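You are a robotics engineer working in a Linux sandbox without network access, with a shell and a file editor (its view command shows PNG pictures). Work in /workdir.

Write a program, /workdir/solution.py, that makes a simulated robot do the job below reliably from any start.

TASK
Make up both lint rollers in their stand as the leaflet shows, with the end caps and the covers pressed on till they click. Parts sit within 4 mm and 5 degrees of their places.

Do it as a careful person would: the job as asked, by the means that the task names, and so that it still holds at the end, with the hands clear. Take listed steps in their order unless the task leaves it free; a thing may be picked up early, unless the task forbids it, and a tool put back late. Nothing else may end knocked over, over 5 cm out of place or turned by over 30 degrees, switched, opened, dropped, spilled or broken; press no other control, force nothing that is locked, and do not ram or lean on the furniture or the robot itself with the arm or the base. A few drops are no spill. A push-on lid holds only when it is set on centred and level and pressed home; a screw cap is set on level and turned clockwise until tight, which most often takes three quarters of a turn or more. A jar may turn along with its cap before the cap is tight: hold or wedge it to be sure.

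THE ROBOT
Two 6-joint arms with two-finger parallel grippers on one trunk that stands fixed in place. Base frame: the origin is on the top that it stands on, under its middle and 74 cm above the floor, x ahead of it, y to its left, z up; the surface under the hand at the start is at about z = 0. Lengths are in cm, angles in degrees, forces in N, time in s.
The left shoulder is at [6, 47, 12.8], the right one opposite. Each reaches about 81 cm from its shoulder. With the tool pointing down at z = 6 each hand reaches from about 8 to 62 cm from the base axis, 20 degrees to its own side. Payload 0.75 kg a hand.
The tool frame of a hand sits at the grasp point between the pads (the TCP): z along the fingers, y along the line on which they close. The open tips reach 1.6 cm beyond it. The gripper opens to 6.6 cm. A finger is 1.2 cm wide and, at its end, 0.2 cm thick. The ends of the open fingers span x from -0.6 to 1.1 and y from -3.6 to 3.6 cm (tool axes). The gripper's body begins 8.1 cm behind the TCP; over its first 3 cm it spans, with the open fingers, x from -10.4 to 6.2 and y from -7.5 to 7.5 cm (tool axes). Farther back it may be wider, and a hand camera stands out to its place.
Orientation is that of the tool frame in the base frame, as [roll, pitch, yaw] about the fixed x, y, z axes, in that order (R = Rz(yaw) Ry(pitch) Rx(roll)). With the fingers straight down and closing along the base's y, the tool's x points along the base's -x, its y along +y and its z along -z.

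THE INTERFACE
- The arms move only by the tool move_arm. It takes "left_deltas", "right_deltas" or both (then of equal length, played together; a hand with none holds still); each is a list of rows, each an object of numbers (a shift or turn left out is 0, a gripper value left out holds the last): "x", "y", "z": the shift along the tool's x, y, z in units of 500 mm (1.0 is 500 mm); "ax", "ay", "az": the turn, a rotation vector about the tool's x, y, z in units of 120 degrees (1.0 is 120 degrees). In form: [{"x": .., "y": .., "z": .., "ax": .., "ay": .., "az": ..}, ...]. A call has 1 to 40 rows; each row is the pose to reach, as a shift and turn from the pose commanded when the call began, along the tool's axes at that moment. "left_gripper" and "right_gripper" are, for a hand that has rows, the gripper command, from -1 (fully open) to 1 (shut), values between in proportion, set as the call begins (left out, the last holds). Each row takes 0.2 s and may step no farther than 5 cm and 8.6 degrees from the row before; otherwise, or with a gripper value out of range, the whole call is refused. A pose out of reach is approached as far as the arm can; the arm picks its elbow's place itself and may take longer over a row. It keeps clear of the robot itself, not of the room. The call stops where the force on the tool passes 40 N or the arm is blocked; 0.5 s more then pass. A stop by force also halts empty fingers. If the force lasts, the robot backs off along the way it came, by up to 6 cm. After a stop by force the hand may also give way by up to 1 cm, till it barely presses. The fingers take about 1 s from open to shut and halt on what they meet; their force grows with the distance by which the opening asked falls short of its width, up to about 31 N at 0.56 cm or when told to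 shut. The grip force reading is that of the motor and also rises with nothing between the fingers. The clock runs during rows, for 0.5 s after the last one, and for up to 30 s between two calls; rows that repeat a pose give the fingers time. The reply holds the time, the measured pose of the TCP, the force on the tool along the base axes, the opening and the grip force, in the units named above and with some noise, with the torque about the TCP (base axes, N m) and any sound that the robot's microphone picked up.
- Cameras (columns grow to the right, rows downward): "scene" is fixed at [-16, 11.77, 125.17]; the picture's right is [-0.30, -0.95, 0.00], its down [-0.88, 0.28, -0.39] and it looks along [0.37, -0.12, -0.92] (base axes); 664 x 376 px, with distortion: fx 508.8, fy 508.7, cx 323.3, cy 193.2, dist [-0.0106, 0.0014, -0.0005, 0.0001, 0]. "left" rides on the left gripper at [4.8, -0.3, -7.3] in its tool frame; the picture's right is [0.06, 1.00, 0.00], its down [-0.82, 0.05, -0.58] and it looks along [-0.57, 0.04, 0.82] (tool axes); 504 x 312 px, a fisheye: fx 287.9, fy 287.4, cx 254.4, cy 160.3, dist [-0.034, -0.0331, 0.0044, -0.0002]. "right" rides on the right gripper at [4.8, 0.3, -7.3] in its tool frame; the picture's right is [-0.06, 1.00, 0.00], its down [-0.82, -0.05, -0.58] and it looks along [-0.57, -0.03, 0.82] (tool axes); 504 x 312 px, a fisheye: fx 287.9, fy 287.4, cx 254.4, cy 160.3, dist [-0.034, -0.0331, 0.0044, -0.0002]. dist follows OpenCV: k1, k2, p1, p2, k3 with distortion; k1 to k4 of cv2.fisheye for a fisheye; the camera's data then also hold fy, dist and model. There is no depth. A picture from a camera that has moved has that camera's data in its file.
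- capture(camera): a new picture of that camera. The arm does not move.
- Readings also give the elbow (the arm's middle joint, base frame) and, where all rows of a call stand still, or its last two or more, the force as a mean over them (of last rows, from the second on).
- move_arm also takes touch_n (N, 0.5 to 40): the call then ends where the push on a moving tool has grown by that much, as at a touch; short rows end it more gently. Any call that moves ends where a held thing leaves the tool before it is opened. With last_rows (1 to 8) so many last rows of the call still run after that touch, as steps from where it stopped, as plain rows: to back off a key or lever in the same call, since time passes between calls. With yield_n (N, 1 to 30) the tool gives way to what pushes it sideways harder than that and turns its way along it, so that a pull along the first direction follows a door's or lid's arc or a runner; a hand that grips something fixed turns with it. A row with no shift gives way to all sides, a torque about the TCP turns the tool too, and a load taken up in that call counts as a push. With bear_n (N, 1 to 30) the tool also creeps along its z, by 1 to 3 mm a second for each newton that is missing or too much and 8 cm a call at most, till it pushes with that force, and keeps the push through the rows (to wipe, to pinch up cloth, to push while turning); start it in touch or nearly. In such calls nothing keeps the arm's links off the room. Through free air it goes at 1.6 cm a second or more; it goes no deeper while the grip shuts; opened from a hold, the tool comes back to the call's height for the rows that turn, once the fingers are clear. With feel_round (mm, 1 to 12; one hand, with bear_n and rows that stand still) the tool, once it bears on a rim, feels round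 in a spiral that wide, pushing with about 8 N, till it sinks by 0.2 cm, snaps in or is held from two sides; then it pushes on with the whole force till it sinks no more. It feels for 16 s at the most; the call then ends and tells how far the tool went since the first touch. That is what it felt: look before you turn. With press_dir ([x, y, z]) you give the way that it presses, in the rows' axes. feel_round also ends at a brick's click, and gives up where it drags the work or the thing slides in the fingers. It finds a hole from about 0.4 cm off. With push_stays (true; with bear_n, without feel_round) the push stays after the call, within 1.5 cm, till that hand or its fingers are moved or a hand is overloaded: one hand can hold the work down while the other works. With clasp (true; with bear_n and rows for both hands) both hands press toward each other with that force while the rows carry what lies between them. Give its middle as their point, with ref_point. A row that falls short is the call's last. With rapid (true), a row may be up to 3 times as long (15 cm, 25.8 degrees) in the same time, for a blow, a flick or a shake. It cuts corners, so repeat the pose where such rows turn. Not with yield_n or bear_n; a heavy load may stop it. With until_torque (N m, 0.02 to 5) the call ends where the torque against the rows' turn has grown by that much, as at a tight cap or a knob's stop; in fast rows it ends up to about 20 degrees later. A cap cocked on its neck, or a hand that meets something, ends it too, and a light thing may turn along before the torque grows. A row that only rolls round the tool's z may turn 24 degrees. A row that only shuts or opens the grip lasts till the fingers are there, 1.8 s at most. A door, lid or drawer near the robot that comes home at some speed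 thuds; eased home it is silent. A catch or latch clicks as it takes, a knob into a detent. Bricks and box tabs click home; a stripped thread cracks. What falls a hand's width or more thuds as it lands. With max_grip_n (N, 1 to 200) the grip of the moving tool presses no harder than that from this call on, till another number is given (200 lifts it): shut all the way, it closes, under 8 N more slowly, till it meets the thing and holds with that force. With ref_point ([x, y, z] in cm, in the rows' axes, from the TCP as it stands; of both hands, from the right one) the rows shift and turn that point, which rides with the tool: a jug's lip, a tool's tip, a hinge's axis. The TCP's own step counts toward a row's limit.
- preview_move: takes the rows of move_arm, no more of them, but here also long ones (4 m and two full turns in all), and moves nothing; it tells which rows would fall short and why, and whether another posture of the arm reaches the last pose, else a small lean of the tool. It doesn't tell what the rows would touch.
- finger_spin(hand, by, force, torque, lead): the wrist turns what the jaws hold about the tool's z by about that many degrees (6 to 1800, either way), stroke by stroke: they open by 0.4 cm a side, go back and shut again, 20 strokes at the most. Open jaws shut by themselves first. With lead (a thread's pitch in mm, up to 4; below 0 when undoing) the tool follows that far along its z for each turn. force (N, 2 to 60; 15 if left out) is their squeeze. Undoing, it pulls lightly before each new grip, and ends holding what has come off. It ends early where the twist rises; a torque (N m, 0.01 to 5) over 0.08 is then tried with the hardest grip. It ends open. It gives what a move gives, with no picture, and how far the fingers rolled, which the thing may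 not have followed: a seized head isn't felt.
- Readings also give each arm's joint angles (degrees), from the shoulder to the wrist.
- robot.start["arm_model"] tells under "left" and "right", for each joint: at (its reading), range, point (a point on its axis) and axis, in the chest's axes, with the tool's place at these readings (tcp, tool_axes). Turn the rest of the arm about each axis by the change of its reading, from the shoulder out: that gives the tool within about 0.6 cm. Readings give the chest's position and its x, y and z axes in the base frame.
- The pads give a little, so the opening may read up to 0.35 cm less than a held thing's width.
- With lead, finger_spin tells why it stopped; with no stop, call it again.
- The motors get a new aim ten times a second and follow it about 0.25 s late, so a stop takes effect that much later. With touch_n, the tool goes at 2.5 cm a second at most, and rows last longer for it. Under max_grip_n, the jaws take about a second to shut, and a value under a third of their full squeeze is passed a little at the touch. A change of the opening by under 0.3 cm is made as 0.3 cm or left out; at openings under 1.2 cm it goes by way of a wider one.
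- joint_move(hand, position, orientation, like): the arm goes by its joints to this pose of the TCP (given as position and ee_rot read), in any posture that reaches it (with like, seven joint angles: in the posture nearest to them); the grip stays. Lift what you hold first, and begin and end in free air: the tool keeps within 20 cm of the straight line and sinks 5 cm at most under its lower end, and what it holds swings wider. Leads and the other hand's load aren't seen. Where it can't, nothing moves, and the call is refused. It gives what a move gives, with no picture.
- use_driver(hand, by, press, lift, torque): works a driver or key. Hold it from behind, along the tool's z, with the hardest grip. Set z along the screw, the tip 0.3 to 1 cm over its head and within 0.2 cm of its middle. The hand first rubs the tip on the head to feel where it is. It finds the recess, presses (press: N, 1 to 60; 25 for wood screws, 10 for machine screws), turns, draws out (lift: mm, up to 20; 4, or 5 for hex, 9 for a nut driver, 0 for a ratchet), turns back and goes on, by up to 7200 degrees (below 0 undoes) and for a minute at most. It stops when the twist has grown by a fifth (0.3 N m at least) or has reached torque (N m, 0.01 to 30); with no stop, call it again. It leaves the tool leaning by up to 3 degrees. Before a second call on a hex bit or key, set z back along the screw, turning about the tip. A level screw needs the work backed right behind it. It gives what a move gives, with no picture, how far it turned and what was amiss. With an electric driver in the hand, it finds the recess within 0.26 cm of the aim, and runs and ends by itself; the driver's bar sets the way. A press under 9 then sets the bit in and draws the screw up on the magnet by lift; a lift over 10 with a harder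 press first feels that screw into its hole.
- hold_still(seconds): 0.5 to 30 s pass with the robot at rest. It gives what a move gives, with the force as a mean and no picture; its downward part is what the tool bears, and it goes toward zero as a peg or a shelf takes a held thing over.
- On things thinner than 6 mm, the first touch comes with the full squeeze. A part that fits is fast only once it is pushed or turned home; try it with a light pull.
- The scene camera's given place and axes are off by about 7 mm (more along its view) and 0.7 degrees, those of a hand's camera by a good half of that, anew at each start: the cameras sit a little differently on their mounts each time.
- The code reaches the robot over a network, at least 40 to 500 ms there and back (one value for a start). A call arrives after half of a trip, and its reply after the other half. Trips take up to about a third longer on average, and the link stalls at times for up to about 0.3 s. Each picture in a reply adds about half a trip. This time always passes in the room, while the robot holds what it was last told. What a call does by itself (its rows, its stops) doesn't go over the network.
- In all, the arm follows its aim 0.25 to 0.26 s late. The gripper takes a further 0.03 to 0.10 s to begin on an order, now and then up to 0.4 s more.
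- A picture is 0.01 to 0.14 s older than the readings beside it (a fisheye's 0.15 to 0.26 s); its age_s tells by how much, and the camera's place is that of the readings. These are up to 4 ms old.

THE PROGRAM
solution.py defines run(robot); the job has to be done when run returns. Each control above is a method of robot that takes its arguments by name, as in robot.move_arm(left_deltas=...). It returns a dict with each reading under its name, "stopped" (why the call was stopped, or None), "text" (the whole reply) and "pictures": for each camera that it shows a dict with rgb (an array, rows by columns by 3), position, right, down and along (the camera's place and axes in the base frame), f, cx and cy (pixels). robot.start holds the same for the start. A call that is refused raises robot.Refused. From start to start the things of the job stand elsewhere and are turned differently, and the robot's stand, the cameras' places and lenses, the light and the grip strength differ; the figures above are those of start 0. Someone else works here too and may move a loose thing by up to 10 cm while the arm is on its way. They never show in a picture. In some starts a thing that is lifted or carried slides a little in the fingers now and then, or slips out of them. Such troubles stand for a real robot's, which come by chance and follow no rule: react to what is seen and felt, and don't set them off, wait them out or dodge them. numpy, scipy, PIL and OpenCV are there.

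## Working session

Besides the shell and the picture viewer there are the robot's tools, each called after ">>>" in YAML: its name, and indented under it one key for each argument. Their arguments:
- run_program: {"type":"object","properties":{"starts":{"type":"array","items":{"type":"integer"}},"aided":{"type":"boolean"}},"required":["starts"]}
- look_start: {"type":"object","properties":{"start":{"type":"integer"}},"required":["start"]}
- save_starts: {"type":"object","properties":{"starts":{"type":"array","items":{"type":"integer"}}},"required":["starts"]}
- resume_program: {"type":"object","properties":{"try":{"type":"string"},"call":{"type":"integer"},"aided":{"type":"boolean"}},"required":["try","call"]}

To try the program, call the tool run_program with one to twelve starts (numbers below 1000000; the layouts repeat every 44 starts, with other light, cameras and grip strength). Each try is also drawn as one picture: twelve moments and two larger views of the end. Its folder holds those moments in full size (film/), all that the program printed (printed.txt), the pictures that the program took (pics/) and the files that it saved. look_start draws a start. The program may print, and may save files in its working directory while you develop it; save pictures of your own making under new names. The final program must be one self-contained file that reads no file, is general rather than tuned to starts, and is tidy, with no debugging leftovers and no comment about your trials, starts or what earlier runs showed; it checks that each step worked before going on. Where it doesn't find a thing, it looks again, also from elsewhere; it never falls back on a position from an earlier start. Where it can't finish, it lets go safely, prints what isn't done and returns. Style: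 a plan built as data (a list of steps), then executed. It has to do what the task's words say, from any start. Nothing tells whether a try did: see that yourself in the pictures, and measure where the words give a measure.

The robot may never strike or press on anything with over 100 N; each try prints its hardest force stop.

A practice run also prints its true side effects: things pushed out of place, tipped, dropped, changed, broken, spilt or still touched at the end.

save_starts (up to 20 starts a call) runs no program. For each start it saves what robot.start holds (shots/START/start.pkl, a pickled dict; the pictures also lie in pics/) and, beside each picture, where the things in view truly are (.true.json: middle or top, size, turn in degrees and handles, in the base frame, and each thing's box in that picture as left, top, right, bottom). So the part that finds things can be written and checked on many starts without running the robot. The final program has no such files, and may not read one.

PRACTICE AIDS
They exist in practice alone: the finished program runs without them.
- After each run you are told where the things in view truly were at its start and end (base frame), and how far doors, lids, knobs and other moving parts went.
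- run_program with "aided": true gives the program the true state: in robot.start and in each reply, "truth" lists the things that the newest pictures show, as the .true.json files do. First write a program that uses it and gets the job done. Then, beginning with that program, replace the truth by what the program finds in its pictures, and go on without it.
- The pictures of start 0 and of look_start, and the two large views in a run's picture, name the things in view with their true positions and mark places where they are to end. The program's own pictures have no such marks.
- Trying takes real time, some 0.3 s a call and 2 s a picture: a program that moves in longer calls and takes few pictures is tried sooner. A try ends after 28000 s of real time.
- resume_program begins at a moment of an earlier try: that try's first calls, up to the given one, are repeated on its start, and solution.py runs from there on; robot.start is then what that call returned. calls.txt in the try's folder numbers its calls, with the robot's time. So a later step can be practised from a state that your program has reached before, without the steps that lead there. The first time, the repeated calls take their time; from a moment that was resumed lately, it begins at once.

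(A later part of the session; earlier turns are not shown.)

```bash
cd /workdir && cat src/c_view.py src/d_arm.py
```

```text
# ---------------------------------------------------------------- pictures

def camera_pose(picture):
    pose = shift(picture["position"])
    pose[:3, :3] = Rotation.from_matrix(np.transpose([picture[k] for k in ("right", "down", "along")])).as_matrix()
    return pose


def tones(rgb):
    """Logarithms of brightness, of red over green and of blue over green."""
    r, g, b = np.moveaxis(np.log(np.maximum(rgb, 0) + 6), -1, 0)
    return np.array([(r + g + b) / 3, r - g, b - g])


def likeness(colour, tone):
    """How much a tone looks like a colour; across an edge of that colour it drops by up to 1."""
    light, red, blue = tone
    return {"mat": lambda: 2 * blue - 0.4 * light,
            "white": lambda: light,
            "blue": lambda: ramp(-red, 0.18, 0.55),
            "pink": lambda: ramp(red, 0.25, 0.65) * ramp(blue, -0.1, 0.08),
            "clear blue": lambda: ramp(-red, 0.03, 0.14),
            "clear pink": lambda: ramp(red + blue / 2, 0.04, 0.27),
            "core": lambda: ramp(light, 4.9, 3.5),
            "paper": lambda: ramp(light, 4.0, 5.0) * ramp(np.hypot(red, blue), 0.17, 0.08)}[colour]()


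def contrast(colour, inside, outside):
    """How clearly a colour ends between two tones."""
    light, red, blue = inside - outside
    step = {"paper": 2 * np.sqrt(light ** 2 + 6 * red ** 2 + 6 * blue ** 2),
            "clear blue": 5 * (blue - red), "clear pink": 4 * red}
    if colour in step:
        return np.minimum(step[colour], 1.2) * ramp(likeness(colour, inside), 0, 0.1)
    return likeness(colour, inside) - likeness(colour, outside)


@dataclass
class Match:
    """Outline points of a shape, each with the plane through the camera in which its edge was seen."""
    view: "View"
    thing: Thing
    shape: object
    points: np.ndarray
    planes: np.ndarray
    expected: int
    grain: float  # the pixels that count as one, which are more than one from close by

    def errors(self):
        seen = place(inv(self.view.pose) @ self.thing.pose_in(self.view), self.points)
        return self.view.focal[0] / self.grain * (unit(seen) * self.planes).sum(1)


class View:
    """A picture, with the camera's pose and the state of both arms when it was taken."""

    def __init__(self, picture, arm=None):
        self.arm, self.pose = arm, camera_pose(picture)
        self.rgb = picture["rgb"].astype(np.float32)
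        self.focal = np.array([picture["f"], picture.get("fy", picture["f"])])
        self.centre = np.array([picture["cx"], picture["cy"]])
        self.fisheye = np.r_[np.flip(picture["dist"]), 1] if picture.get("model") == "fisheye" else None
        if arm:
            self.rgb /= arm.colour_cast.astype(np.float32)
            self.states = {each: (each.joints, each.reading, each.opening) for each in arm.cell.arms}
            self.locate()

    def locate(self):
        self.tools = {arm: arm.true_tool(joints, reading) for arm, (joints, reading, _) in self.states.items()}
        self.pose = self.tools[self.arm] @ self.arm.camera_mount

    @property
    def eye(self):
        return self.pose[:3, 3]

    def project(self, points):
        seen = place(inv(self.pose), points)
        if self.fisheye is None:
            return seen[..., :2] / seen[..., 2:] * self.focal + self.centre
        off_axis = norm(seen[..., :2], axis=-1, keepdims=True) + 1e-9
        angle = np.arctan2(off_axis, seen[..., 2:])
        angle *= np.polyval(self.fisheye, np.minimum(angle ** 2, 1.5))
        return seen[..., :2] * angle / off_axis * self.focal + self.centre

    def framed(self, pixels, border=4):
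        return ((pixels > border) & (pixels < np.array(self.rgb.shape[1::-1]) - 1 - border)).all(-1)

    def colours(self, pixels):
        return cv2.remap(self.rgb, pixels.astype(np.float32), None, cv2.INTER_CUBIC,
                         borderMode=cv2.BORDER_REPLICATE)

    def behind_arms(self, points):
        """Whether a finger or the other arm is in the way of each point."""
        rays, hidden = points - self.eye, np.zeros(len(points), bool)
        for arm, (joints, _, opening) in self.states.items():
            eye, local = place(inv(self.tools[arm]), self.eye), rays @ self.tools[arm][:3, :3]
            for side in (1, -1):
                faces = ConvexHull(finger_corners(opening, side)).equations
                rate = local @ faces[:, :3].T
                cuts = (0.12 - faces[:, 3] - faces[:, :3] @ eye) / rate
                hidden |= np.where(rate < 0, cuts, 0).max(1) < np.where(rate > 0, cuts, 1).min(1)
            if arm is not self.arm:
                hidden |= through_balls(self.eye, points, arm.balls(joints, HAND_BALLS))
        return hidden

    def shows(self, point):
        return self.framed(self.project(point), 15) and not self.behind_arms(point[None])[0]

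    def outline(self, thing, shape):
        """The part of a shape's silhouette that nothing known hides or blends with."""
        pose = thing.pose_in(self)
        points, across = shape.outline(place(inv(pose), self.eye))
        world = place(pose, points + 0.1 * across)
        shown = self.framed(self.project(world)) & ~self.behind_arms(world)
        for other in self.arm.cell.things():
            local = inv(other.pose_in(self))
            for body in other.shapes:
                if body.opaque and body is not shape and shown.any():
                    depth = 9 if body.colour == shape.colour else 0.985
                    ends = self.eye + depth * (world[shown] - self.eye)
                    shown[shown] = ~body.crossed(place(local, self.eye), place(local, ends))
        return points[shown], across[shown]

    def match(self, thing, reach):
        """Looks for the edges of the thing's shapes within so many pixels of where they are expected."""
        pose, matches = thing.pose_in(self), []
        to_camera = inv(self.pose) @ pose
        for shape in thing.shapes:
            points, across = self.outline(thing, shape)
            if len(points):
                pixels = self.project(place(pose, points))
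                outward = (self.project(place(pose, points + 0.01 * across)) - pixels) / 0.01
                grain = max(1, 0.06 * np.median(norm(outward, axis=1)))
                offset, clear = self.edges(pixels, grain * unit(outward), max(reach / grain, 2.5), shape.colour)
                seen, planes = place(to_camera, points), across @ to_camera[:3, :3].T
                planes -= seen * (grain * offset / norm(outward, axis=1) / (seen ** 2).sum(1))[:, None]
                matches.append(Match(self, thing, shape, points[clear], unit(planes)[clear], len(points), grain))
        return matches

    def edges(self, pixels, outward, reach, colour):
        """Along each outward line: where the colour ends, and whether it clearly does."""
        steps = np.arange(-np.ceil(reach) - 4, np.ceil(reach) + 4.1, 0.5)
        lines = pixels[:, None] + steps[:, None] * outward[:, None]
        along = outward[:, None, ::-1] * [-1, 1]
        rgb = sum(self.colours(lines + k * along) for k in (-1, 0, 1)) / 3
        tone, row = tones(rgb), np.arange(len(pixels))[:, None]
        drop = contrast(colour, tone[..., 5:-11], tone[..., 11:-5])
        best = np.argmax(drop * (1 - 0.3 * (steps[8:-8] / reach) ** 2), 1)[:, None]
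        at, window = best + 8, np.arange(-3, 4)
        slope = -np.gradient((rgb * unit(rgb[row, at - 4] - rgb[row, at + 4])).sum(-1), axis=1)
        at = at + window[np.argmax(slope[row, at + window], 1), None] + window
        weights = np.maximum(slope[row, at] - 0.4 * slope[row, at].max(1, keepdims=True), 0) + 1e-9
        return (weights * steps[at]).sum(1) / weights.sum(1), drop[row, best][:, 0] > 0.3

    def best_overlay(self, things, moves):
        """Of these small moves of the whole scene, the one that lays the things' outlines on their edges."""
        tone, score = tones(cv2.GaussianBlur(self.rgb, (0, 0), 1.5)), 0
        for thing in things:
            for shape in thing.shapes:
                points, across = shape.outline(place(inv(thing.pose), self.eye))
                if isinstance(shape, Lathe):
                    points, across = points[::3], across[::3]
                image = likeness(shape.colour, tone).astype(np.float32)
                pixels = [self.project(place(moves @ thing.pose, points + depth * across))
                          for depth in ((-0.3, 1.0) if isinstance(shape, Lathe) else (-0.9, 0.9))]
                inside, outside = (cv2.remap(image, p.astype(np.float32), None, cv2.INTER_LINEAR) for p in pixels)
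                drop = np.clip(inside - outside, -0.3, 0.7) * (self.framed(pixels[0]) & self.framed(pixels[1]))
                score = score + drop.mean(1) * (2 if shape.colour == "mat" else 1)
        return moves[np.argmax(score)]


def through_balls(eyes, points, balls):
    """Whether the line from an eye to a point passes through any of the balls."""
    rays, offsets = (points - eyes)[..., None, :], balls[:, :3] - eyes[..., None, :]
    nearest = np.clip((rays * offsets).sum(-1) / (rays * rays).sum(-1), 0, 1)
    return (norm(offsets - nearest[..., None] * rays, axis=-1) < balls[:, 3]).any(-1)


def adjust(assign, sizes, matches, scale, start=None):
    """Finds the values, each of about its given size, that best explain the matches when assigned."""
    weights = np.repeat([2 / np.sqrt(1 + match.expected / 15) for match in matches],
                        [len(match.points) for match in matches]) if matches else 0

    def misfit(values):
        assign(values * sizes)
        errors = np.concatenate([[]] + [match.errors() for match in matches])
        return np.r_[weights * np.sign(errors) * scale * np.sqrt(np.log1p((errors / scale) ** 2)), values]

    first = np.zeros(len(sizes)) if start is None else start / sizes
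    values = least_squares(misfit, first, ftol=1e-3, max_nfev=15).x * sizes
    assign(values)
    return values


def agreement(matches):
    """The share of the expected outline that was seen at its place, as a mean over the colours."""
    counts = {}
    for match in matches:
        count = np.array([(abs(match.errors()) < 1.2).sum(), match.expected])
        counts[match.shape.colour] = counts.get(match.shape.colour, 0) + count
    if not counts:
        return 0
    good, expected = np.transpose(list(counts.values()))
    mean = np.average(np.sqrt(good / expected), weights=expected / (expected + 40)) ** 2
    return mean * expected.sum() / (expected.sum() + 15)


def fit(doubts, views, nudge=False):
    """Corrects the poses of things, each of which may be so many cm off, by their edges.

    With nudge, the cameras may move a little too. Tells for each thing how well its edges then agree.
    """
    movers, sizes, values = [], [], None
    for thing, doubt in doubts.items():
        middle, leeway = thing.leeway()
        movers.append((thing, thing.pose, middle, np.flatnonzero(leeway)))
        sizes.append(doubt * leeway[leeway > 0])
    for view in views * nudge:
        movers.append((view, view.pose, np.eye(4), [0, 1, 2, 3, 4, 5]))
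        sizes.append(np.repeat([0.05, 0.002], 3))

    def assign(numbers):
        for (mover, start, middle, free), own in zip(movers, np.split(numbers, np.cumsum([*map(len, sizes)]))):
            mover.pose = start @ middle @ twist(own @ np.eye(6)[free]) @ inv(middle)

    for share in (1, 0.6, 0.3, 0.1):
        matches, reaches = [], []
        for (thing, _, middle, _), view in itertools.product(movers[:len(doubts)], views):
            scale = view.focal[0] / norm((thing.pose_in(view) @ middle)[:3, 3] - view.eye)
            reaches.append(np.clip(share * doubts[thing] * scale, 2.5, 30))
            matches += view.match(thing, reaches[-1])
        values = adjust(assign, np.concatenate(sizes), matches, 0.6 + 3 * share * max(doubts.values()), values)
    return [agreement([match for match in matches if match.thing is thing]) for thing in doubts]


class Haze:
    """The space over the table in small cubes, each with the colours that the views show there."""

    STEP, LEVELS, RIM = 0.5, 25, 24
    COLOURS = ("blue", "pink", "clear blue", "clear pink", "paper", "core")

    def __init__(self, cell, views, low, high):
        self.ground = np.stack(np.meshgrid(*map(np.arange, low, high, [self.STEP] * 2), 0.0, indexing="ij"),
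                               -1)[:, :, 0]
        self.ground[..., 2] = cell.support(self.ground)
        self.points = points = self.ground + np.arange(self.LEVELS)[:, None, None, None] * self.STEP * Z
        coarse = points[::3, ::3, ::3]
        total, count = np.zeros(points.shape[:3] + (len(self.COLOURS),), np.float32), np.zeros(points.shape[:3])
        for view in views:
            tone, pixels = tones(cv2.GaussianBlur(view.rgb, (0, 0), 0.8)), view.project(points)
            hidden = view.behind_arms(coarse.reshape(-1, 3)).reshape(coarse.shape[:3])
            hidden = np.kron(hidden, np.ones((3, 3, 3), bool))[tuple(map(slice, count.shape))]
            shown = view.framed(pixels) & ~hidden
            columns, rows = np.rint(pixels[shown]).astype(int).T
            total[shown] += np.stack([likeness(colour, tone) for colour in self.COLOURS], -1)[rows, columns]
            count += shown
        padding = [(0, 0), (self.RIM, self.RIM), (self.RIM, self.RIM)]
        self.shares = {colour: np.pad(total[..., i] / (count + 0.3).astype(np.float32), padding, "edge")
                       for i, colour in enumerate(self.COLOURS)}
        self.shares["taken"] = np.zeros_like(self.shares["core"])
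        self.seen = count[3] >= 2

    def mean_at(self, colour, offsets):
        """For every spot on the ground, the mean share of a colour at these offsets from it."""
        cubes = np.rint(offsets / self.STEP).astype(int) + [self.RIM, self.RIM, 0]
        cubes, (rows, columns) = cubes[(cubes[:, 2] >= 0) & (cubes[:, 2] < self.LEVELS)], self.seen.shape
        return sum(self.shares[colour][k, i:i + rows, j:j + columns] for i, j, k in cubes) / max(len(cubes), 1)

    def claim(self, blocks):
        """Marks the cubes that something known fills."""
        inner = self.shares["taken"][:, self.RIM:-self.RIM, self.RIM:-self.RIM]
        for block in blocks:
            inner[block.distance(self.points) < 0.3] = 1

    def guesses(self, part):
        """The likeliest resting poses of a part: the best few upright ones and the best few lying ones."""
        rests, scores = np.array(part.rests()), []
        for rest in rests:
            probes = [(shape.colour, *(place(rest, points) for points in shape.probes())) for shape in part.shapes]
            scores.append(sum(self.mean_at(colour, inside) - self.mean_at(colour, outside)
                              - 3 * self.mean_at("taken", inside) for colour, inside, outside in probes))
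        scores, axes = np.where(self.seen, scores, 0), rests[:, :3, 2]
        for family in (axes[:, 2] > 0.5, axes[:, 2] < 0.5):
            for _ in range(4):
                k, i, j = np.unravel_index(np.argmax(scores * family[:, None, None]), scores.shape)
                if family[k] and scores[k, i, j] > 0.15:
                    yield shift(self.ground[i, j]) @ rests[k], scores[k, i, j]
                    near = norm(self.ground - self.ground[i, j], axis=-1) < 2.5
                    scores[(axes @ axes[k] > 0.85)[:, None, None] & near] = 0


# ---------------------------------------------------------------- one arm

class Arm:
    """An arm, its readings and what is known of their errors."""

    # Expected size of the errors: six joint offsets, the shoulder's pose, the camera's mount.
    ERROR_SIZES = np.r_[rad([1.5, 1, 1, 3, 3, 3]), [0.5] * 3, rad([0.3, 0.3, 0.01]), [0.5] * 3, rad([0.5] * 3)]

    def __init__(self, cell, side, start):
        self.cell, self.side = cell, side
        self.signs = np.array([-1, 1, 1, -1, 1, -1] if side == "left" else [1] * 6)
        self.shoulder = shift(SHOULDERS[side])
        self.errors = np.zeros(len(self.ERROR_SIZES))
        self.colour_cast = np.ones(3)
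        self.load = None
        self.update(start, stopped=True)
        self.mount = inv(self.reading) @ camera_pose(start["pictures"][side])

    def update(self, reply, stopped):
        self.joints = rad(np.delete(reply[f"{self.side}_joint angles"], 2)) * self.signs
        self.opening = reply[f"{self.side}_width"]
        self.force = np.array(reply[f"{self.side}_ft_force"])
        self.reading = shift(reply[f"{self.side}_position"])
        self.reading[:3, :3] = Rotation.from_euler("xyz", reply[f"{self.side}_ee_rot"], degrees=True).as_matrix()
        if stopped:
            self.aim, self.drag = self.joints, np.zeros(6)

    # ---- where it truly is

    @property
    def base(self):
        return self.shoulder @ twist(self.errors[6:12])

    def true_links(self, joints):
        return [self.base @ link for link in links(joints + self.errors[:6])]

    def true_tool(self, joints, reading):
        return self.true_links(joints)[2] @ inv(self.shoulder @ links(joints)[2]) @ reading

    @property
    def tool(self):
        return self.true_tool(self.joints, self.reading)

    @property
    def camera_mount(self):
        return twist(self.errors[12:]) @ self.mount

    def solve(self, tools):
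        """Joint readings that truly give tool pose(s), for both bends of the wrist."""
        joints = postures(inv(self.base) @ tools) - self.errors[:6]
        within = ((joints > JOINT_RANGE[0]) & (joints < JOINT_RANGE[1])).all(-1, keepdims=True)
        return np.where(within, joints, np.nan)

    def postures_along(self, tools):
        """Joint readings for true tool poses that follow on from the present one."""
        path = [self.joints]
        for both in np.swapaxes(postures(inv(self.base) @ np.array(tools)) - self.errors[:6], 0, 1):
            steps = (both - path[-1] + np.pi) % (2 * np.pi) - np.pi
            path.append(path[-1] + steps[np.argmin(norm(steps, axis=1))])
        if not (abs(np.clip(path[-1], *JOINT_RANGE) - path[-1]) < rad(3)).all():
            raise Trouble(f"the {self.side} arm cannot reach that far")
        return np.array(path[1:])

    # ---- what it would touch

    def balls(self, joints, on_tool):
        """The balls that ride on the tool, then those round the forearm and the upper arm."""
        upper, fore, tool = self.true_links(joints)
        return np.concatenate([placed_balls(tool, on_tool), placed_balls(fore, FOREARM_BALLS),
                               placed_balls(upper, UPPER_BALLS)], -2)

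    def hand_balls(self):
        load = [placed_balls(self.load.pose, self.load.balls())] if self.load else []
        return np.vstack([finger_balls(self.opening), HAND_BALLS] + load)

    def room(self, joints):
        """Least free space round the arm and its load in each of these postures."""
        on_tool, other = self.hand_balls(), self.cell.other(self)
        balls = self.balls(joints, on_tool)
        far_from_wrist = np.flatnonzero(norm(on_tool[:, :3] + HAND * Z, axis=1) > 10)
        return np.min([clearances(balls, self.cell.blocks()).min((0, -1)),
                       ball_gaps(balls, other.balls(other.joints, other.hand_balls())).min(-1) - 1,
                       ball_gaps(balls[:, far_from_wrist], balls[:, len(on_tool):]).min(-1) + 2.5], 0)

    def way_to(self, goal, margin=3.0):
        """Postures that lead to the goal clear of everything (two trees grown toward each other)."""
        ends = np.array([self.joints, goal])
        end_room = self.room(ends) - 0.15

        def free_part(a, b):
            steps = np.linspace(a, b, int(joint_distance(a, b) / 1.5) + 2)
            needed = np.minimum(margin, (end_room + 0.2 * joint_distance(steps[:, None], ends)).min(1))
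            blocked = np.flatnonzero(self.room(steps) < needed)
            return steps[max(blocked[0] - 2, 0)] if len(blocked) else b

        if free_part(ends[0], goal) is goal:
            return [goal]
        trees = [[[ends[0]]], [[goal]]]
        for attempt in range(600):
            target = ends[0] + self.cell.random.random() * (goal - ends[0])
            target = np.clip(target + self.cell.random.normal(0, 0.35 + attempt / 300, 6), *JOINT_RANGE)
            for tree in trees[::(-1) ** attempt]:
                branch = tree[np.argmin(joint_distance(np.array([way[-1] for way in tree]), target))]
                wanted, target = target, free_part(branch[-1], target)
                tree.append(branch + [target])
            if target is wanted:
                break
        else:
            raise Trouble(f"there is no free way for the {self.side} arm")
        way = trees[0][-1] + trees[1][-1][-2::-1]
        way = list(np.vstack([np.linspace(a, b, 4) for a, b in zip(way, way[1:])]))
        stops, at = [], 0
        while at < len(way) - 1:
            at = next((i for i in range(len(way) - 1, at, -1) if free_part(way[at], way[i]) is way[i]), at + 1)
            stops.append(way[at])
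        return stops

    # ---- moving

    def travel(self, goal):
        """Goes to a posture through free air."""
        start = self.joints
        for stop in self.way_to(goal):
            for joints in np.linspace(start, stop, int(deg(abs(stop - start).max()) / 70) + 2)[1:]:
                self.swing(joints)
            start = stop

    def swing(self, joints):
        drag = np.clip(self.drag + (joints - self.joints) / rad(0.3), -1, 1)
        outreach = norm(links(joints)[2][:2, 3])
        aim = joints + JOINT_SLACK * drag - rad([0, 1.2, 0.3, 0, 0, 0]) * outreach / 48
        pose = self.shoulder @ links(aim)[2]
        try:
            self.order("joint_move", aim, hand=self.side, position=pose[:3, 3].tolist(),
                       orientation=Rotation.from_matrix(pose[:3, :3]).as_euler("xyz", True).tolist(),
                       like=np.insert(deg(aim * self.signs), 2, 0).tolist())
        except self.cell.robot.Refused:
            self.play(np.linspace(self.aim, aim, int(joint_distance(self.aim, aim) / 1.5) + 3)[1:])
        self.drag = drag

    def order(self, control, aim, **arguments):
        reply = self.cell.call(control, self, **arguments)
        if reply["stopped"]:
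            raise Stopped(f"the {self.side} arm {reply['stopped']}")
        self.aim = aim

    def play(self, aims, **options):
        """Commands these postures one after the other."""
        for first in range(0, len(aims), 40):
            batch = np.array(aims[first:first + 40])
            rows = [untwist(pose) / np.repeat([50, rad(120)], 3) for pose in inv(links(self.aim)[2]) @ links(batch)[2]]
            rows = [dict(zip(("x", "y", "z", "ax", "ay", "az"), row.tolist())) for row in rows]
            self.order("move_arm", batch[-1], **{f"{self.side}_deltas": rows}, **options)

    def slide(self, goal, speed=6.0, push=0 * Z):
        """Takes the tool straight to a true pose at so many cm a second, perhaps pushing harder by a force."""
        tool = self.tool
        six = gap(tool, goal)
        shares = np.linspace(0, 1, int(max(norm(six[:3]), 20 * norm(six[3:])) / (0.2 * speed)) + 3)
        path = self.postures_along([moved(tool, six * share) for share in shares])
        strain = jacobian(self.joints)[:, :3] @ push / JOINT_STIFFNESS
        drag, aims = self.drag, []
        for joints, step, share in zip(path[1:], np.diff(path, axis=0), shares[1:]):
            drag = np.clip(drag + step / rad(0.1), -1, 1)
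            aims.append(self.aim + joints - path[0] + JOINT_SLACK * (drag - self.drag) + share * strain)
        self.play(aims)
        self.drag = drag

    def reach(self, goal, within=0.15, height=0.25, tries=4, speed=6.0):
        """Slides to a pose and takes up what it falls short by. Tells whether it is there."""
        for attempt in range(tries + 1):
            six = gap(self.tool, goal)
            if norm(six[:2]) < within and abs(six[2]) < height and norm(six[3:]) < within / 10:
                return True
            if attempt < tries:
                self.slide(goal, speed)
        return False

    def grip(self, opening, force=200):
        value = float(np.clip(1 - 2 * opening / FULL_OPENING, -1, 1))
        self.play([self.aim], max_grip_n=force, **{f"{self.side}_gripper": value})

    def park(self):
        posture = self.solve(shift([32, 0.97 * self.shoulder[1, 3], 32]) @ aimed(0, 90))[0]
        if joint_distance(self.joints, posture) > 5:
            self.travel(posture)

    # ---- looking

    def look(self):
        self.cell.call("hold_still", None, seconds=0.5)
        return View(self.cell.robot.capture(camera=self.side)["pictures"][self.side], self)

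    def facing(self, target, azimuth, elevation, roll, distance):
        """Tool pose(s) from which the camera sees the target just beyond the fingertips."""
        sight = shift(target) @ aimed(azimuth, elevation, roll) @ shift(-np.multiply.outer(distance, Z))
        return sight @ about(1, rad(25)) @ shift(-self.mount[:3, 3])

    def observe(self, points, elevations, distances, earlier=(), in_the_way=()):
        """Takes a picture that shows the points well, and from another side than the earlier views."""
        if self.opening < FULL_OPENING - 0.3:
            self.grip(FULL_OPENING)
        target, other = points.mean(0), self.cell.other(self)
        ranges = np.transpose([(0, 360), elevations, (0, 360), distances])
        joints = self.solve(self.facing(target, *self.cell.random.uniform(*ranges, (2500, 4)).T)).reshape(-1, 6)
        joints = joints[abs(joints[:, 3]) < rad(135)][:700]
        tools = self.true_links(joints)[2]
        cameras = tools @ self.camera_mount
        eyes, seen = cameras[:, :3, 3], place(inv(cameras), points)
        others = np.vstack([other.balls(other.joints, np.vstack([finger_balls(other.opening), HAND_BALLS]))]
                           + [placed_balls(part.world, part.balls()) for part in in_the_way])
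        shown = ((abs(seen[..., :2]) < seen[..., 2:] * [1.0, 0.5]).all(-1)
                 & ~through_balls(self.camera_mount[:3, 3], place(inv(tools), points), finger_balls(FULL_OPENING + 0.1))
                 & ~through_balls(eyes[:, None], points, others))
        merit = 3 * shown.mean(1) - 0.05 * norm(eyes - target, axis=1) - 0.002 * joint_distance(self.joints, joints)
        for view in earlier:
            merit -= 1.5 * (unit(eyes - target) @ unit(view.eye - target)) ** 2
        best = joints[np.argsort(-merit)]
        for batch in np.array_split(best, len(best) // 50 + 1):
            for posture in batch[self.room(batch) > 3][:3]:
                try:
                    self.travel(posture)
                    return self.look()
                except Stopped:
                    raise
                except Trouble:
                    continue
        raise Trouble(f"there is no place to look from for the {self.side} hand")
```

```bash
cd /workdir && cat src/e_cell.py src/f_grasp.py src/g_steps.py src/h_plan.py
```

```text
# ---------------------------------------------------------------- the workplace

# Where the right hand looks at the stand from: azimuth, elevation, roll, distance. The left one mirrors it.
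SURVEY = np.array([(-60, 80, 135, 24), (-30, 80, 90, 24), (30, 35, 90, 42), (0, 65, -45, 32),
                   (0, 35, 0, 32), (60, 35, -90, 42), (30, 50, -135, 32), (60, 65, 180, 32)])
LEAFLET_FOOT, TALLEST_LOOSE = 19.9, 12
FOUND = 0.4  # the agreement of its edges at which a thing counts as seen


class Cell:
    """The robot and all that it knows of its workplace."""

    def __init__(self, robot):
        self.robot = robot
        self.random = np.random.default_rng(0)
        self.arms = [Arm(self, side, robot.start) for side in SHOULDERS]
        self.board, self.stand = make_scenery()
        self.parts = (make_roller(self.stand, "large", "blue", 1.2, 1.32, 2.65, 10)
                      + make_roller(self.stand, "small", "pink", 0.95, 1.0, 2.15, 8))
        self.cradles, self.snaps = [], 0

    def other(self, arm):
        return self.arms[arm is self.arms[0]]

    def things(self):
        return [thing for thing in [self.stand] + self.parts if thing.pose is not None]

    def missing(self):
        return [part for part in self.parts if part.pose is None]

    def call(self, control, mover, **arguments):
        reply = getattr(self.robot, control)(**arguments)
        for arm in self.arms:
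            arm.update(reply, arm is mover and reply["stopped"])
        self.snaps += any(line.startswith("heard") and ("snap" in line or "click" in line)
                          for line in reply["text"].splitlines())
        return reply

    # ---- what is in the way

    def furniture(self):
        leaflet = self.board.pose @ shift(LEAFLET_FOOT * X) @ about(1, rad(20)) @ shift([5, 0, 14])
        return [Block(leaflet, (5, 24, 14.5)), Block(self.stand.pose, (5, 10, STAND_TOP))] + self.cradles + [
            Block(self.stand.pose @ shift(socket), (2.1, 2.1, COLLAR_TOP), True) for socket in SOCKETS.values()]

    def blocks(self, without=None):
        """Everything to keep off. While a part is missing, that is all the space in which it may be."""
        ground = [Block(shift(-50 * Z), (200, 200, 50 + TALLEST_LOOSE * bool(self.missing()))),
                  Block(self.board.pose, (*BOARD_HALF, BOARD_TOP)), Block(np.eye(4), (6, 6, 150), True)]
        return ground + self.furniture() + [block for part in self.parts for block in (
            part.blocks() if part.pose is not None and not part.holder and part is not without else [])]

    def support(self, points):
        """Height of the board, or of the table, under each point."""
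        return BOARD_TOP * (abs(place(inv(self.board.pose), points)[..., :2]) < BOARD_HALF).all(-1)

    # ---- calibration

    def survey(self):
        """Looks at the stand from all round with both hands, and learns their errors from it."""
        self.board.pose = self.stand.pose = shift([28, 0, 0])
        for arm in self.arms:
            arm.grip(FULL_OPENING)
            arm.park()
        self.find_board(View(self.robot.capture(camera="scene")["pictures"]["scene"]))
        target, views, matches = place(self.stand.pose, 3 * Z), [], []
        for arm, mirror in zip(self.arms, (-1, 1)):
            bearing = deg(np.arctan2(*(target - arm.shoulder[:3, 3])[1::-1]))
            for azimuth, elevation, roll, distance in SURVEY * [mirror, 1, mirror, 1]:
                tools = arm.facing(target, bearing + azimuth, elevation, roll, distance * np.array([1, 1.2, 0.85, 1.4]))
                choices = np.swapaxes(arm.solve(tools), 0, 1).reshape(-1, 6)
                choices = choices[abs(choices[:, 3]) < rad(135)]
                for posture in choices[arm.room(choices) > 3][:1]:
                    arm.travel(posture)
                    views.append(arm.look())
                    found = self.register(views[-1])
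                    matches += found if agreement(found) > FOUND else []
            arm.park()
            if len({match.view for match in matches if match.view.arm is arm}) < 4:
                raise Trouble(f"the {arm.side} hand does not see the stand")
        if agreement(self.calibrate(matches)) < FOUND:
            raise Trouble("the pictures of the stand do not agree")
        for view in views:
            view.locate()
        self.balance_colours(views)
        return views

    def find_board(self, view):
        """Lays board and stand where the scene picture shows them."""
        self.board.pose = shift([30, 0, 0])
        for span, step, turn in ((16, 1.0, 0), (1.5, 0.5, 4)):
            self.stand.pose = self.board.pose @ shift(STAND_ON_BOARD)
            slides = np.arange(-span, span + 0.1, step)
            moves = np.array([moved(self.board.pose, [x, y, 0, 0, 0, rad(yaw)]) for x, y, yaw in
                              itertools.product(slides, slides, range(-turn, turn + 1))]) @ inv(self.board.pose)
            self.board.pose = view.best_overlay([self.board, self.stand], moves) @ self.board.pose
        self.stand.pose = self.board.pose @ shift(STAND_ON_BOARD)

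    def register(self, view):
        """Matches board and stand in a picture whose camera pose may be some degrees off."""
        scenery, angles = [self.board, self.stand], rad(np.arange(-11, 11.1, 1))
        turns = about(0, angles)[:, None, None] @ about(1, angles)[:, None] @ about(2, rad([-5, 0, 5]))
        start = view.best_overlay(scenery, view.pose @ turns.reshape(-1, 4, 4) @ inv(view.pose))
        start, values = inv(start) @ view.pose, None
        view.pose = start
        for reach in (14, 10, 6, 4, 3):
            matches = view.match(self.board, reach) + view.match(self.stand, reach)
            values = adjust(lambda six: setattr(view, "pose", start @ twist(six)),
                            np.repeat([1.5, 0.1], 3), matches, max(reach / 5, 0.5), values)
        return matches

    def calibrate(self, matches):
        """Finds the errors of both arms, and the poses of board and stand, from all the matches."""
        views, values = list(dict.fromkeys(match.view for match in matches)), None
        board, count = self.board.pose, len(Arm.ERROR_SIZES)

        def assign(numbers):
            self.arms[0].errors, self.arms[1].errors, on_table, on_board = np.split(
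                numbers, [count, 2 * count, 2 * count + 3])
            self.board.pose = board @ twist(np.insert(on_table, [2] * 3, 0))
            self.stand.pose = self.board.pose @ shift(STAND_ON_BOARD) @ twist(np.insert(on_board, [2] * 3, 0))
            for view in views:
                view.locate()

        sizes = np.r_[Arm.ERROR_SIZES, Arm.ERROR_SIZES, 3, 3, 0.05, 0.1, 0.1, 0.005]
        for scale in (20, 3, 1):
            values = adjust(assign, sizes, matches, scale, values)
        matches = [match for view in views for thing in (self.board, self.stand) for match in view.match(thing, 3)]
        adjust(assign, sizes, matches, 1, values)
        return matches

    def balance_colours(self, views):
        """Takes each camera's colour cast out of its pictures, by the colour of the mat."""
        spots = place(self.board.pose, list(itertools.product(range(-14, 15, 2), range(-34, 35, 2), [BOARD_TOP])))
        for arm in self.arms:
            own = [view for view in views if view.arm is arm]
            mat = np.vstack([view.colours(view.project(spots)[None])[0][
                view.framed(view.project(spots)) & ~view.behind_arms(spots)] for view in own])
            light, red, blue = np.median(tones(mat), axis=1) - MAT_TONE
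            cast = np.exp(light + np.array([red, 0, blue]) - (red + blue) / 3)
            arm.colour_cast = arm.colour_cast * cast
            for view in own:
                view.rgb /= cast.astype(np.float32)

    # ---- finding parts

    def search(self, views=()):
        """Finds the missing parts: first where they are likely to be, then all over the table."""
        views, likely = list(views), [part.last_seen for part in self.missing() if part.last_seen is not None]
        if len(likely) < len(self.missing()):
            likely += [(14, -30), (38, -32), (42, -8), (42, 12), place(self.board.pose, 22 * Y)[:2]]
        anywhere = sorted(itertools.product((12, 28, 44), range(-44, 45, 22)),
                          key=lambda spot: norm(spot - np.array(likely[0])))
        for spots in [likely] + [[spot] for spot in anywhere]:
            for spot in spots:
                views += self.overlook(np.r_[spot, 3], 2 if len(spots) > 2 else 3)
            far = self.board.pose[0, 3] + LEAFLET_FOOT + 2
            self.identify(views, np.maximum(np.min(spots, 0) - 22, (0, -70)), np.minimum(np.max(spots, 0) + 22, (far, 70)))
            if not self.missing():
                return
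        raise Trouble(f"the {self.missing()[0].name} is nowhere to be seen")

    def overlook(self, spot, count):
        arm = min(self.arms, key=lambda arm: norm(spot - arm.shoulder[:3, 3]) + 100 * bool(arm.load))
        self.other(arm).park()
        views, standing = [], [part for part in self.parts if part.fitted]
        for _ in range(count):
            views.append(arm.observe(spot + np.vstack([5 * ring(5), 11 * ring(9)]), (50, 85), (30, 40), views, standing))
        return views

    def identify(self, views, low, high):
        """Gives a pose to each missing part that the views show between two corners on the table."""
        haze = Haze(self, views, low, high)
        haze.claim(self.furniture() + [block for part in self.things()[1:] for block in part.blocks()])
        for part in 2 * sorted(self.missing(), key=lambda part: list(KINDS).index(part.kind)):
            if part.pose is not None:
                continue
            best, best_pose = FOUND, None
            for part.pose, likelihood in haze.guesses(part):
                near = sorted((view for view in views if view.shows(part.middle)),
                              key=lambda view: norm(view.eye - part.middle))[:6]
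                merit = fit({part: 0.8}, near)[0] if len(near) > 1 else 0
                if merit > best + 0.05:
                    best, best_pose = merit, part.pose
            part.pose = best_pose
            if best_pose is not None:
                haze.claim(part.blocks())
                self.note_cradles(part)

    def note_cradles(self, part):
        if part.kind == "handle" and part.last_seen is None:
            turn = about(2, np.arctan2(part.pose[1, 2], part.pose[0, 2]))
            self.cradles += [Block(shift(place(part.pose, height * Z) * [1, 1, 0]) @ turn, (0.6, 1.8, 4.4))
                             for height in (2.1, part.length - 3)]


# ---------------------------------------------------------------- choosing a grasp

HOVER, LIFT, GAP = 7, 7, 1.5  # before gripping, after gripping, and before going in
TIP = np.array([0.22, 0, 1.6])


def opening_for(part):
    return min(part.width + 2, FULL_OPENING)


def awkwardness(arm, ways, opening, blocks):
    """Rates ways of the tool (way, pose along it) by free space and by the joints' reserve.

    Gives the cost of each way, infinite if it cannot be gone, and the postures along it.
    """
    joints = arm.solve(ways)
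    reserve = deg(np.minimum(joints - JOINT_RANGE[0], JOINT_RANGE[1] - joints).min((-2, -1)))
    bend = deg(abs(joints[..., 4]).min(-1))
    possible = (reserve > 3) & (bend > 12) & (np.ptp(joints, axis=-2).max(-1) < rad(100))
    cost = np.full(possible.shape, np.inf)
    on_tool = np.vstack([finger_balls(opening), HAND_BALLS])
    balls = arm.balls(joints[possible], on_tool)
    wanted = np.r_[np.clip(1.4 - 0.25 * on_tool[:, 2], 1, 3.5), np.full(balls.shape[-2] - len(on_tool), 4)]
    tight = np.maximum(1 - clearances(balls, blocks) / wanted, 0).max((-2, -1))
    cost[possible] = (np.where(tight < 1, 2 * tight ** 2, np.inf).sum(0) + ramp(reserve[possible], 12, 0) ** 2
                      + ramp(bend[possible], 35, 10) ** 2 + ramp(deg(abs(joints[possible][:, 0, 3])), 100, 170))
    return cost.min(0), joints[np.argmin(cost, 0), np.arange(len(ways))]


def holds(part, style):
    """Tool poses all round a part, in its frame, for one height, pitch and roll."""
    height, pitch, roll = style
    return (shift(height * Z) @ aimed(np.arange(0, 360, 10), pitch, roll)
            @ shift(KINDS[part.kind].beyond * Z - TIP))


def ways_in(part, tools):
    """For tool poses in the part's frame: the way down to its seat and away again."""
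    seated, start = part.seat @ tools, shift((part.stroke + GAP + 1.5) * Z)
    return np.stack([start @ seated, shift(part.stroke / 2 * Z) @ seated, seated, seated @ shift(-HOVER * Z)], 1)


def choose_grasp(cell, part):
    """The arm, its posture before the part, and the tool's pose in the part's frame."""
    best, choice = np.inf, None
    for arm, *style in itertools.product(cell.arms, part.holds, KINDS[part.kind].pitches, (0, 180)):
        tools = holds(part, style)
        at = part.pose @ tools
        taking, postures = awkwardness(arm, np.stack([at @ shift(-HOVER * Z), at, shift(LIFT * Z) @ at], 1),
                                       opening_for(part), cell.blocks())
        taking += 6 * at[:, 2, 1] ** 2 * abs(part.pose[2, 2] < 0.7) + 0.02 * abs(style[1] - KINDS[part.kind].pitches[1])
        if taking.min() < best:
            cost = taking.min() + awkwardness(arm, ways_in(part, tools), opening_for(part), cell.blocks(part))[0].min()
            if cost < best:
                best, choice = cost, (arm, postures[np.argmin(taking), 0], tools[np.argmin(taking)])
    if choice is None:
        raise Trouble(f"there is no way to grip the {part.name}")
    return choice


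def choose_push(cell, part):
    """The arm, its posture over the part, and its tool's pose with the shut tips on the part's top."""
    best, choice = np.inf, None
    for arm, pitch, roll in itertools.product(cell.arms, range(85, 44, -10), (0, 180)):
        lowest_edge = [FINGER[0, 1 if roll else 2], 0, TIP[2]]
        tools = shift(place(part.pose, part.length * Z)) @ aimed(np.arange(0, 360, 10), pitch, roll) @ inv(
            shift(lowest_edge))
        cost, postures = awkwardness(arm, np.stack([shift(3.5 * Z) @ tools, tools], 1), 0, cell.blocks(part))
        if cost.min() - pitch / 100 < best:
            best, choice = cost.min() - pitch / 100, (arm, postures[np.argmin(cost), 0], tools[np.argmin(cost)])
    if choice is None:
        raise Trouble(f"there is no way to press the {part.name}")
    return choice


# ---------------------------------------------------------------- the steps

def lose(part, why):
    """Forgets where a part is."""
    part.last_seen = part.middle[:2]
    if part.holder:
        part.holder.load = None
    part.pose, part.holder, part.fitted = None, None, False
    raise Trouble(f"the {part.name} {why}")


def take(cell, part):
    """Picks a part up, looking at it on the way in since it may have been moved."""
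    arm, posture, hold = choose_grasp(cell, part)
    cell.other(arm).park()
    arm.grip(opening_for(part))
    arm.travel(posture)
    for doubt, distance in ((1.0, 3.5), (0.4, 0)):
        if fit({part: doubt}, [arm.look()])[0] < 0.25:
            arm.slide(shift(LIFT * Z) @ arm.tool)
            lose(part, "is not where it was")
        arm.reach(part.pose @ hold @ shift(-distance * Z), within=0.12 + 0.03 * distance, height=0.15, speed=4)
    arm.grip(0, KINDS[part.kind].squeeze)
    part.pose, part.holder, arm.load = inv(hold), arm, part
    arm.slide(shift(LIFT * Z) @ arm.tool, speed=5)
    check_hold(part)


def check_hold(part):
    if abs(part.holder.opening - part.width + 0.1) > 0.6:
        lose(part, "is not in the fingers")


def held_over_seat(part, height):
    """The tool pose that holds the part so high over its seat."""
    return in_line(part.world, part.seat @ shift(height * Z)) @ inv(part.pose)


def carry(cell, part):
    """Brings a held part over its seat, from the side that leaves the arm most room."""
    arm = part.holder
    tools = about(2, rad(np.arange(0, 360, 10))) @ inv(part.pose)
    cost, postures = awkwardness(arm, ways_in(part, tools), opening_for(part), cell.blocks())
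    if np.isinf(cost.min()):
        raise Trouble(f"the {part.name} cannot be put in as it is held")
    cell.other(arm).park()
    arm.travel(postures[np.argmin(cost), 0])
    check_hold(part)


def measure(cell, part, arm, count, doubt):
    """Measures a part against what it goes on, with this arm's camera and from more sides with the other's."""
    fitted = [other for other in cell.parts if other.fitted and other is not part]
    below = [other for other in fitted if other.colour == part.colour] or [cell.stand]
    beside = [other for other in fitted if other.colour != part.colour]
    for other in fitted:
        other.pose = other.seat
    points = place(part.world, np.linspace(-7, min(part.length, 7), 9)[:, None] * Z)
    views = []
    for _ in range(count):
        views.append(cell.other(arm).observe(points, (0, 45), (16, 30), views, beside))
    views.append(arm.look())
    seen = fit({part: doubt, **dict.fromkeys(below, 0.5)}, views, nudge=True)
    return min(seen[0], max(seen[1:])) > 0.3


def line_up(cell, part):
    """Measures a held part just over its seat, until it is in line with it."""
    for attempt in range(4):
        seen = measure(cell, part, part.holder, 2, 1.0)
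        check_hold(part)
        beside, _, lean = part.misplacement()
        if seen and beside < 1 and lean < 5:
            return
        if seen:
            part.holder.reach(held_over_seat(part, part.stroke + GAP), within=0.3, height=0.4, speed=4)
    raise Trouble(f"the {part.name} cannot be seen well enough")


def lower(part):
    """Slides a part toward its seat, in short steps while it enters. Tells how high over it it ends."""
    arm = part.holder
    arm.reach(held_over_seat(part, part.stroke + 1.2), within=0.2, height=0.3, speed=3)
    height = part.misplacement()[1]
    while height > 0.15:
        wanted = max(height - (0.4 if height > part.stroke - 3.5 else 1.0), 0.03)
        for _ in range(2):
            goal = held_over_seat(part, wanted)
            arm.slide(moved(goal, gap(goal, arm.tool) * [0.4, 0.4, 0, 0.4, 0.4, 0.4]), speed=3)
            height = part.misplacement()[1]
            if height < wanted + 0.2:
                break
        else:
            break
    return height


def let_go(arm):
    """Opens the fingers and draws them back."""
    part = arm.load
    arm.grip(opening_for(part))
    part.pose, part.holder, arm.load = part.world, None, None
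    arm.slide(arm.tool @ shift(-HOVER * Z), speed=5)


def check_seat(cell, part, arm, height):
    """Makes sure that a part stands on its seat, or no more than so high over it."""
    part.pose, part.fitted = in_line(part.pose, part.seat), True
    for _ in range(3):
        if measure(cell, part, arm, 1, 0.8):
            beside, above, lean = part.misplacement()
            if beside < 0.5 and above < height and lean < 8:
                return
    lose(part, "is not on its seat")


def set_in_place(cell, part):
    if cell.missing():
        cell.search()
    if not part.holder:
        take(cell, part)
    arm, snaps = part.holder, cell.snaps
    carry(cell, part)
    line_up(cell, part)
    if lower(part) > max(0.45, part.stroke - 2.5):
        arm.reach(held_over_seat(part, part.stroke + GAP), within=0.3, height=0.5, speed=3)
        raise Trouble(f"the {part.name} did not go on")
    let_go(arm)
    part.clicked = cell.snaps > snaps
    check_seat(cell, part, arm, 1.0 if KINDS[part.kind].clicks else 0.4)


def press_home(cell, part):
    """Presses on a part with the shut fingertips, harder and harder until it clicks."""
    arm, posture, touch = choose_push(cell, part)
    cell.other(arm).park()
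    arm.grip(0)
    arm.travel(posture)
    arm.reach(shift(1.2 * Z) @ touch)
    snaps = cell.snaps
    for height in np.arange(0.7, -1.5, -0.4):
        arm.slide(shift(height * Z) @ touch, speed=3)
        if gap(touch, arm.tool)[2] > height + 0.2:
            break
    at_touch = arm.aim
    with contextlib.suppress(Stopped):
        for _ in range(10):
            if cell.snaps == snaps:
                arm.slide(arm.tool, push=-5 * Z)
        arm.play(np.linspace(arm.aim, at_touch, 4)[1:])
    part.clicked = cell.snaps > snaps
    arm.reach(shift(4 * Z) @ touch, within=0.6, height=0.8)
    arm.grip(FULL_OPENING)
    check_seat(cell, part, arm, 0.4 if part.clicked else 1.0)
    if not part.clicked:
        raise Trouble(f"the {part.name} did not click")


def look_round(cell, _):
    cell.search(cell.survey())


def draw_back(cell, _):
    for arm in sorted(cell.arms, key=lambda arm: -arm.tool[2, 3]):
        arm.park()


# ---------------------------------------------------------------- the plan

ATTEMPTS = 6


@dataclass
class Step:
    text: str
    action: object
    part: Part = None
    sign: str = None  # what holds of the part once the step is done, and as long as it stays done
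    attempts: int = 0
    finished: bool = False

    @property
    def done(self):
        return getattr(self.part, self.sign) if self.part else self.finished


def make_plan(cell):
    plan = [Step("look over the workplace", look_round)]
    for kind, handling in KINDS.items():
        for part in (part for part in cell.parts if part.kind == kind):
            plan.append(Step(f"set the {part.name} in its place", set_in_place, part, "fitted"))
            if handling.clicks:
                plan.append(Step(f"press the {part.name} on till it clicks", press_home, part, "clicked"))
    return plan + [Step("draw the hands back", draw_back)]


def recover(cell):
    """After trouble: finds out what the hands still hold."""
    cell.call("hold_still", None, seconds=1.0)
    for arm in cell.arms:
        if arm.load:
            with contextlib.suppress(Trouble):
                check_hold(arm.load)


def execute(cell, plan):
    """Works at the first step that is not done, until all are or one has failed too often."""
    while (step := next((step for step in plan if not step.done), None)) and step.attempts < ATTEMPTS:
        step.attempts += 1
        try:
            step.action(cell, step.part)
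            step.finished = True
        except (Trouble, cell.robot.Refused) as trouble:
            print(f"Could not {step.text}: {trouble}.")
            recover(cell)


def run(robot):
    warnings.filterwarnings("ignore", "Gimbal lock")
    cell = Cell(robot)
    plan = make_plan(cell)
    execute(cell, plan)
    left = [step.text for step in plan if not step.done]
    print("Not done: " + "; ".join(left) + "." if left else "Both lint rollers are made up.")
```

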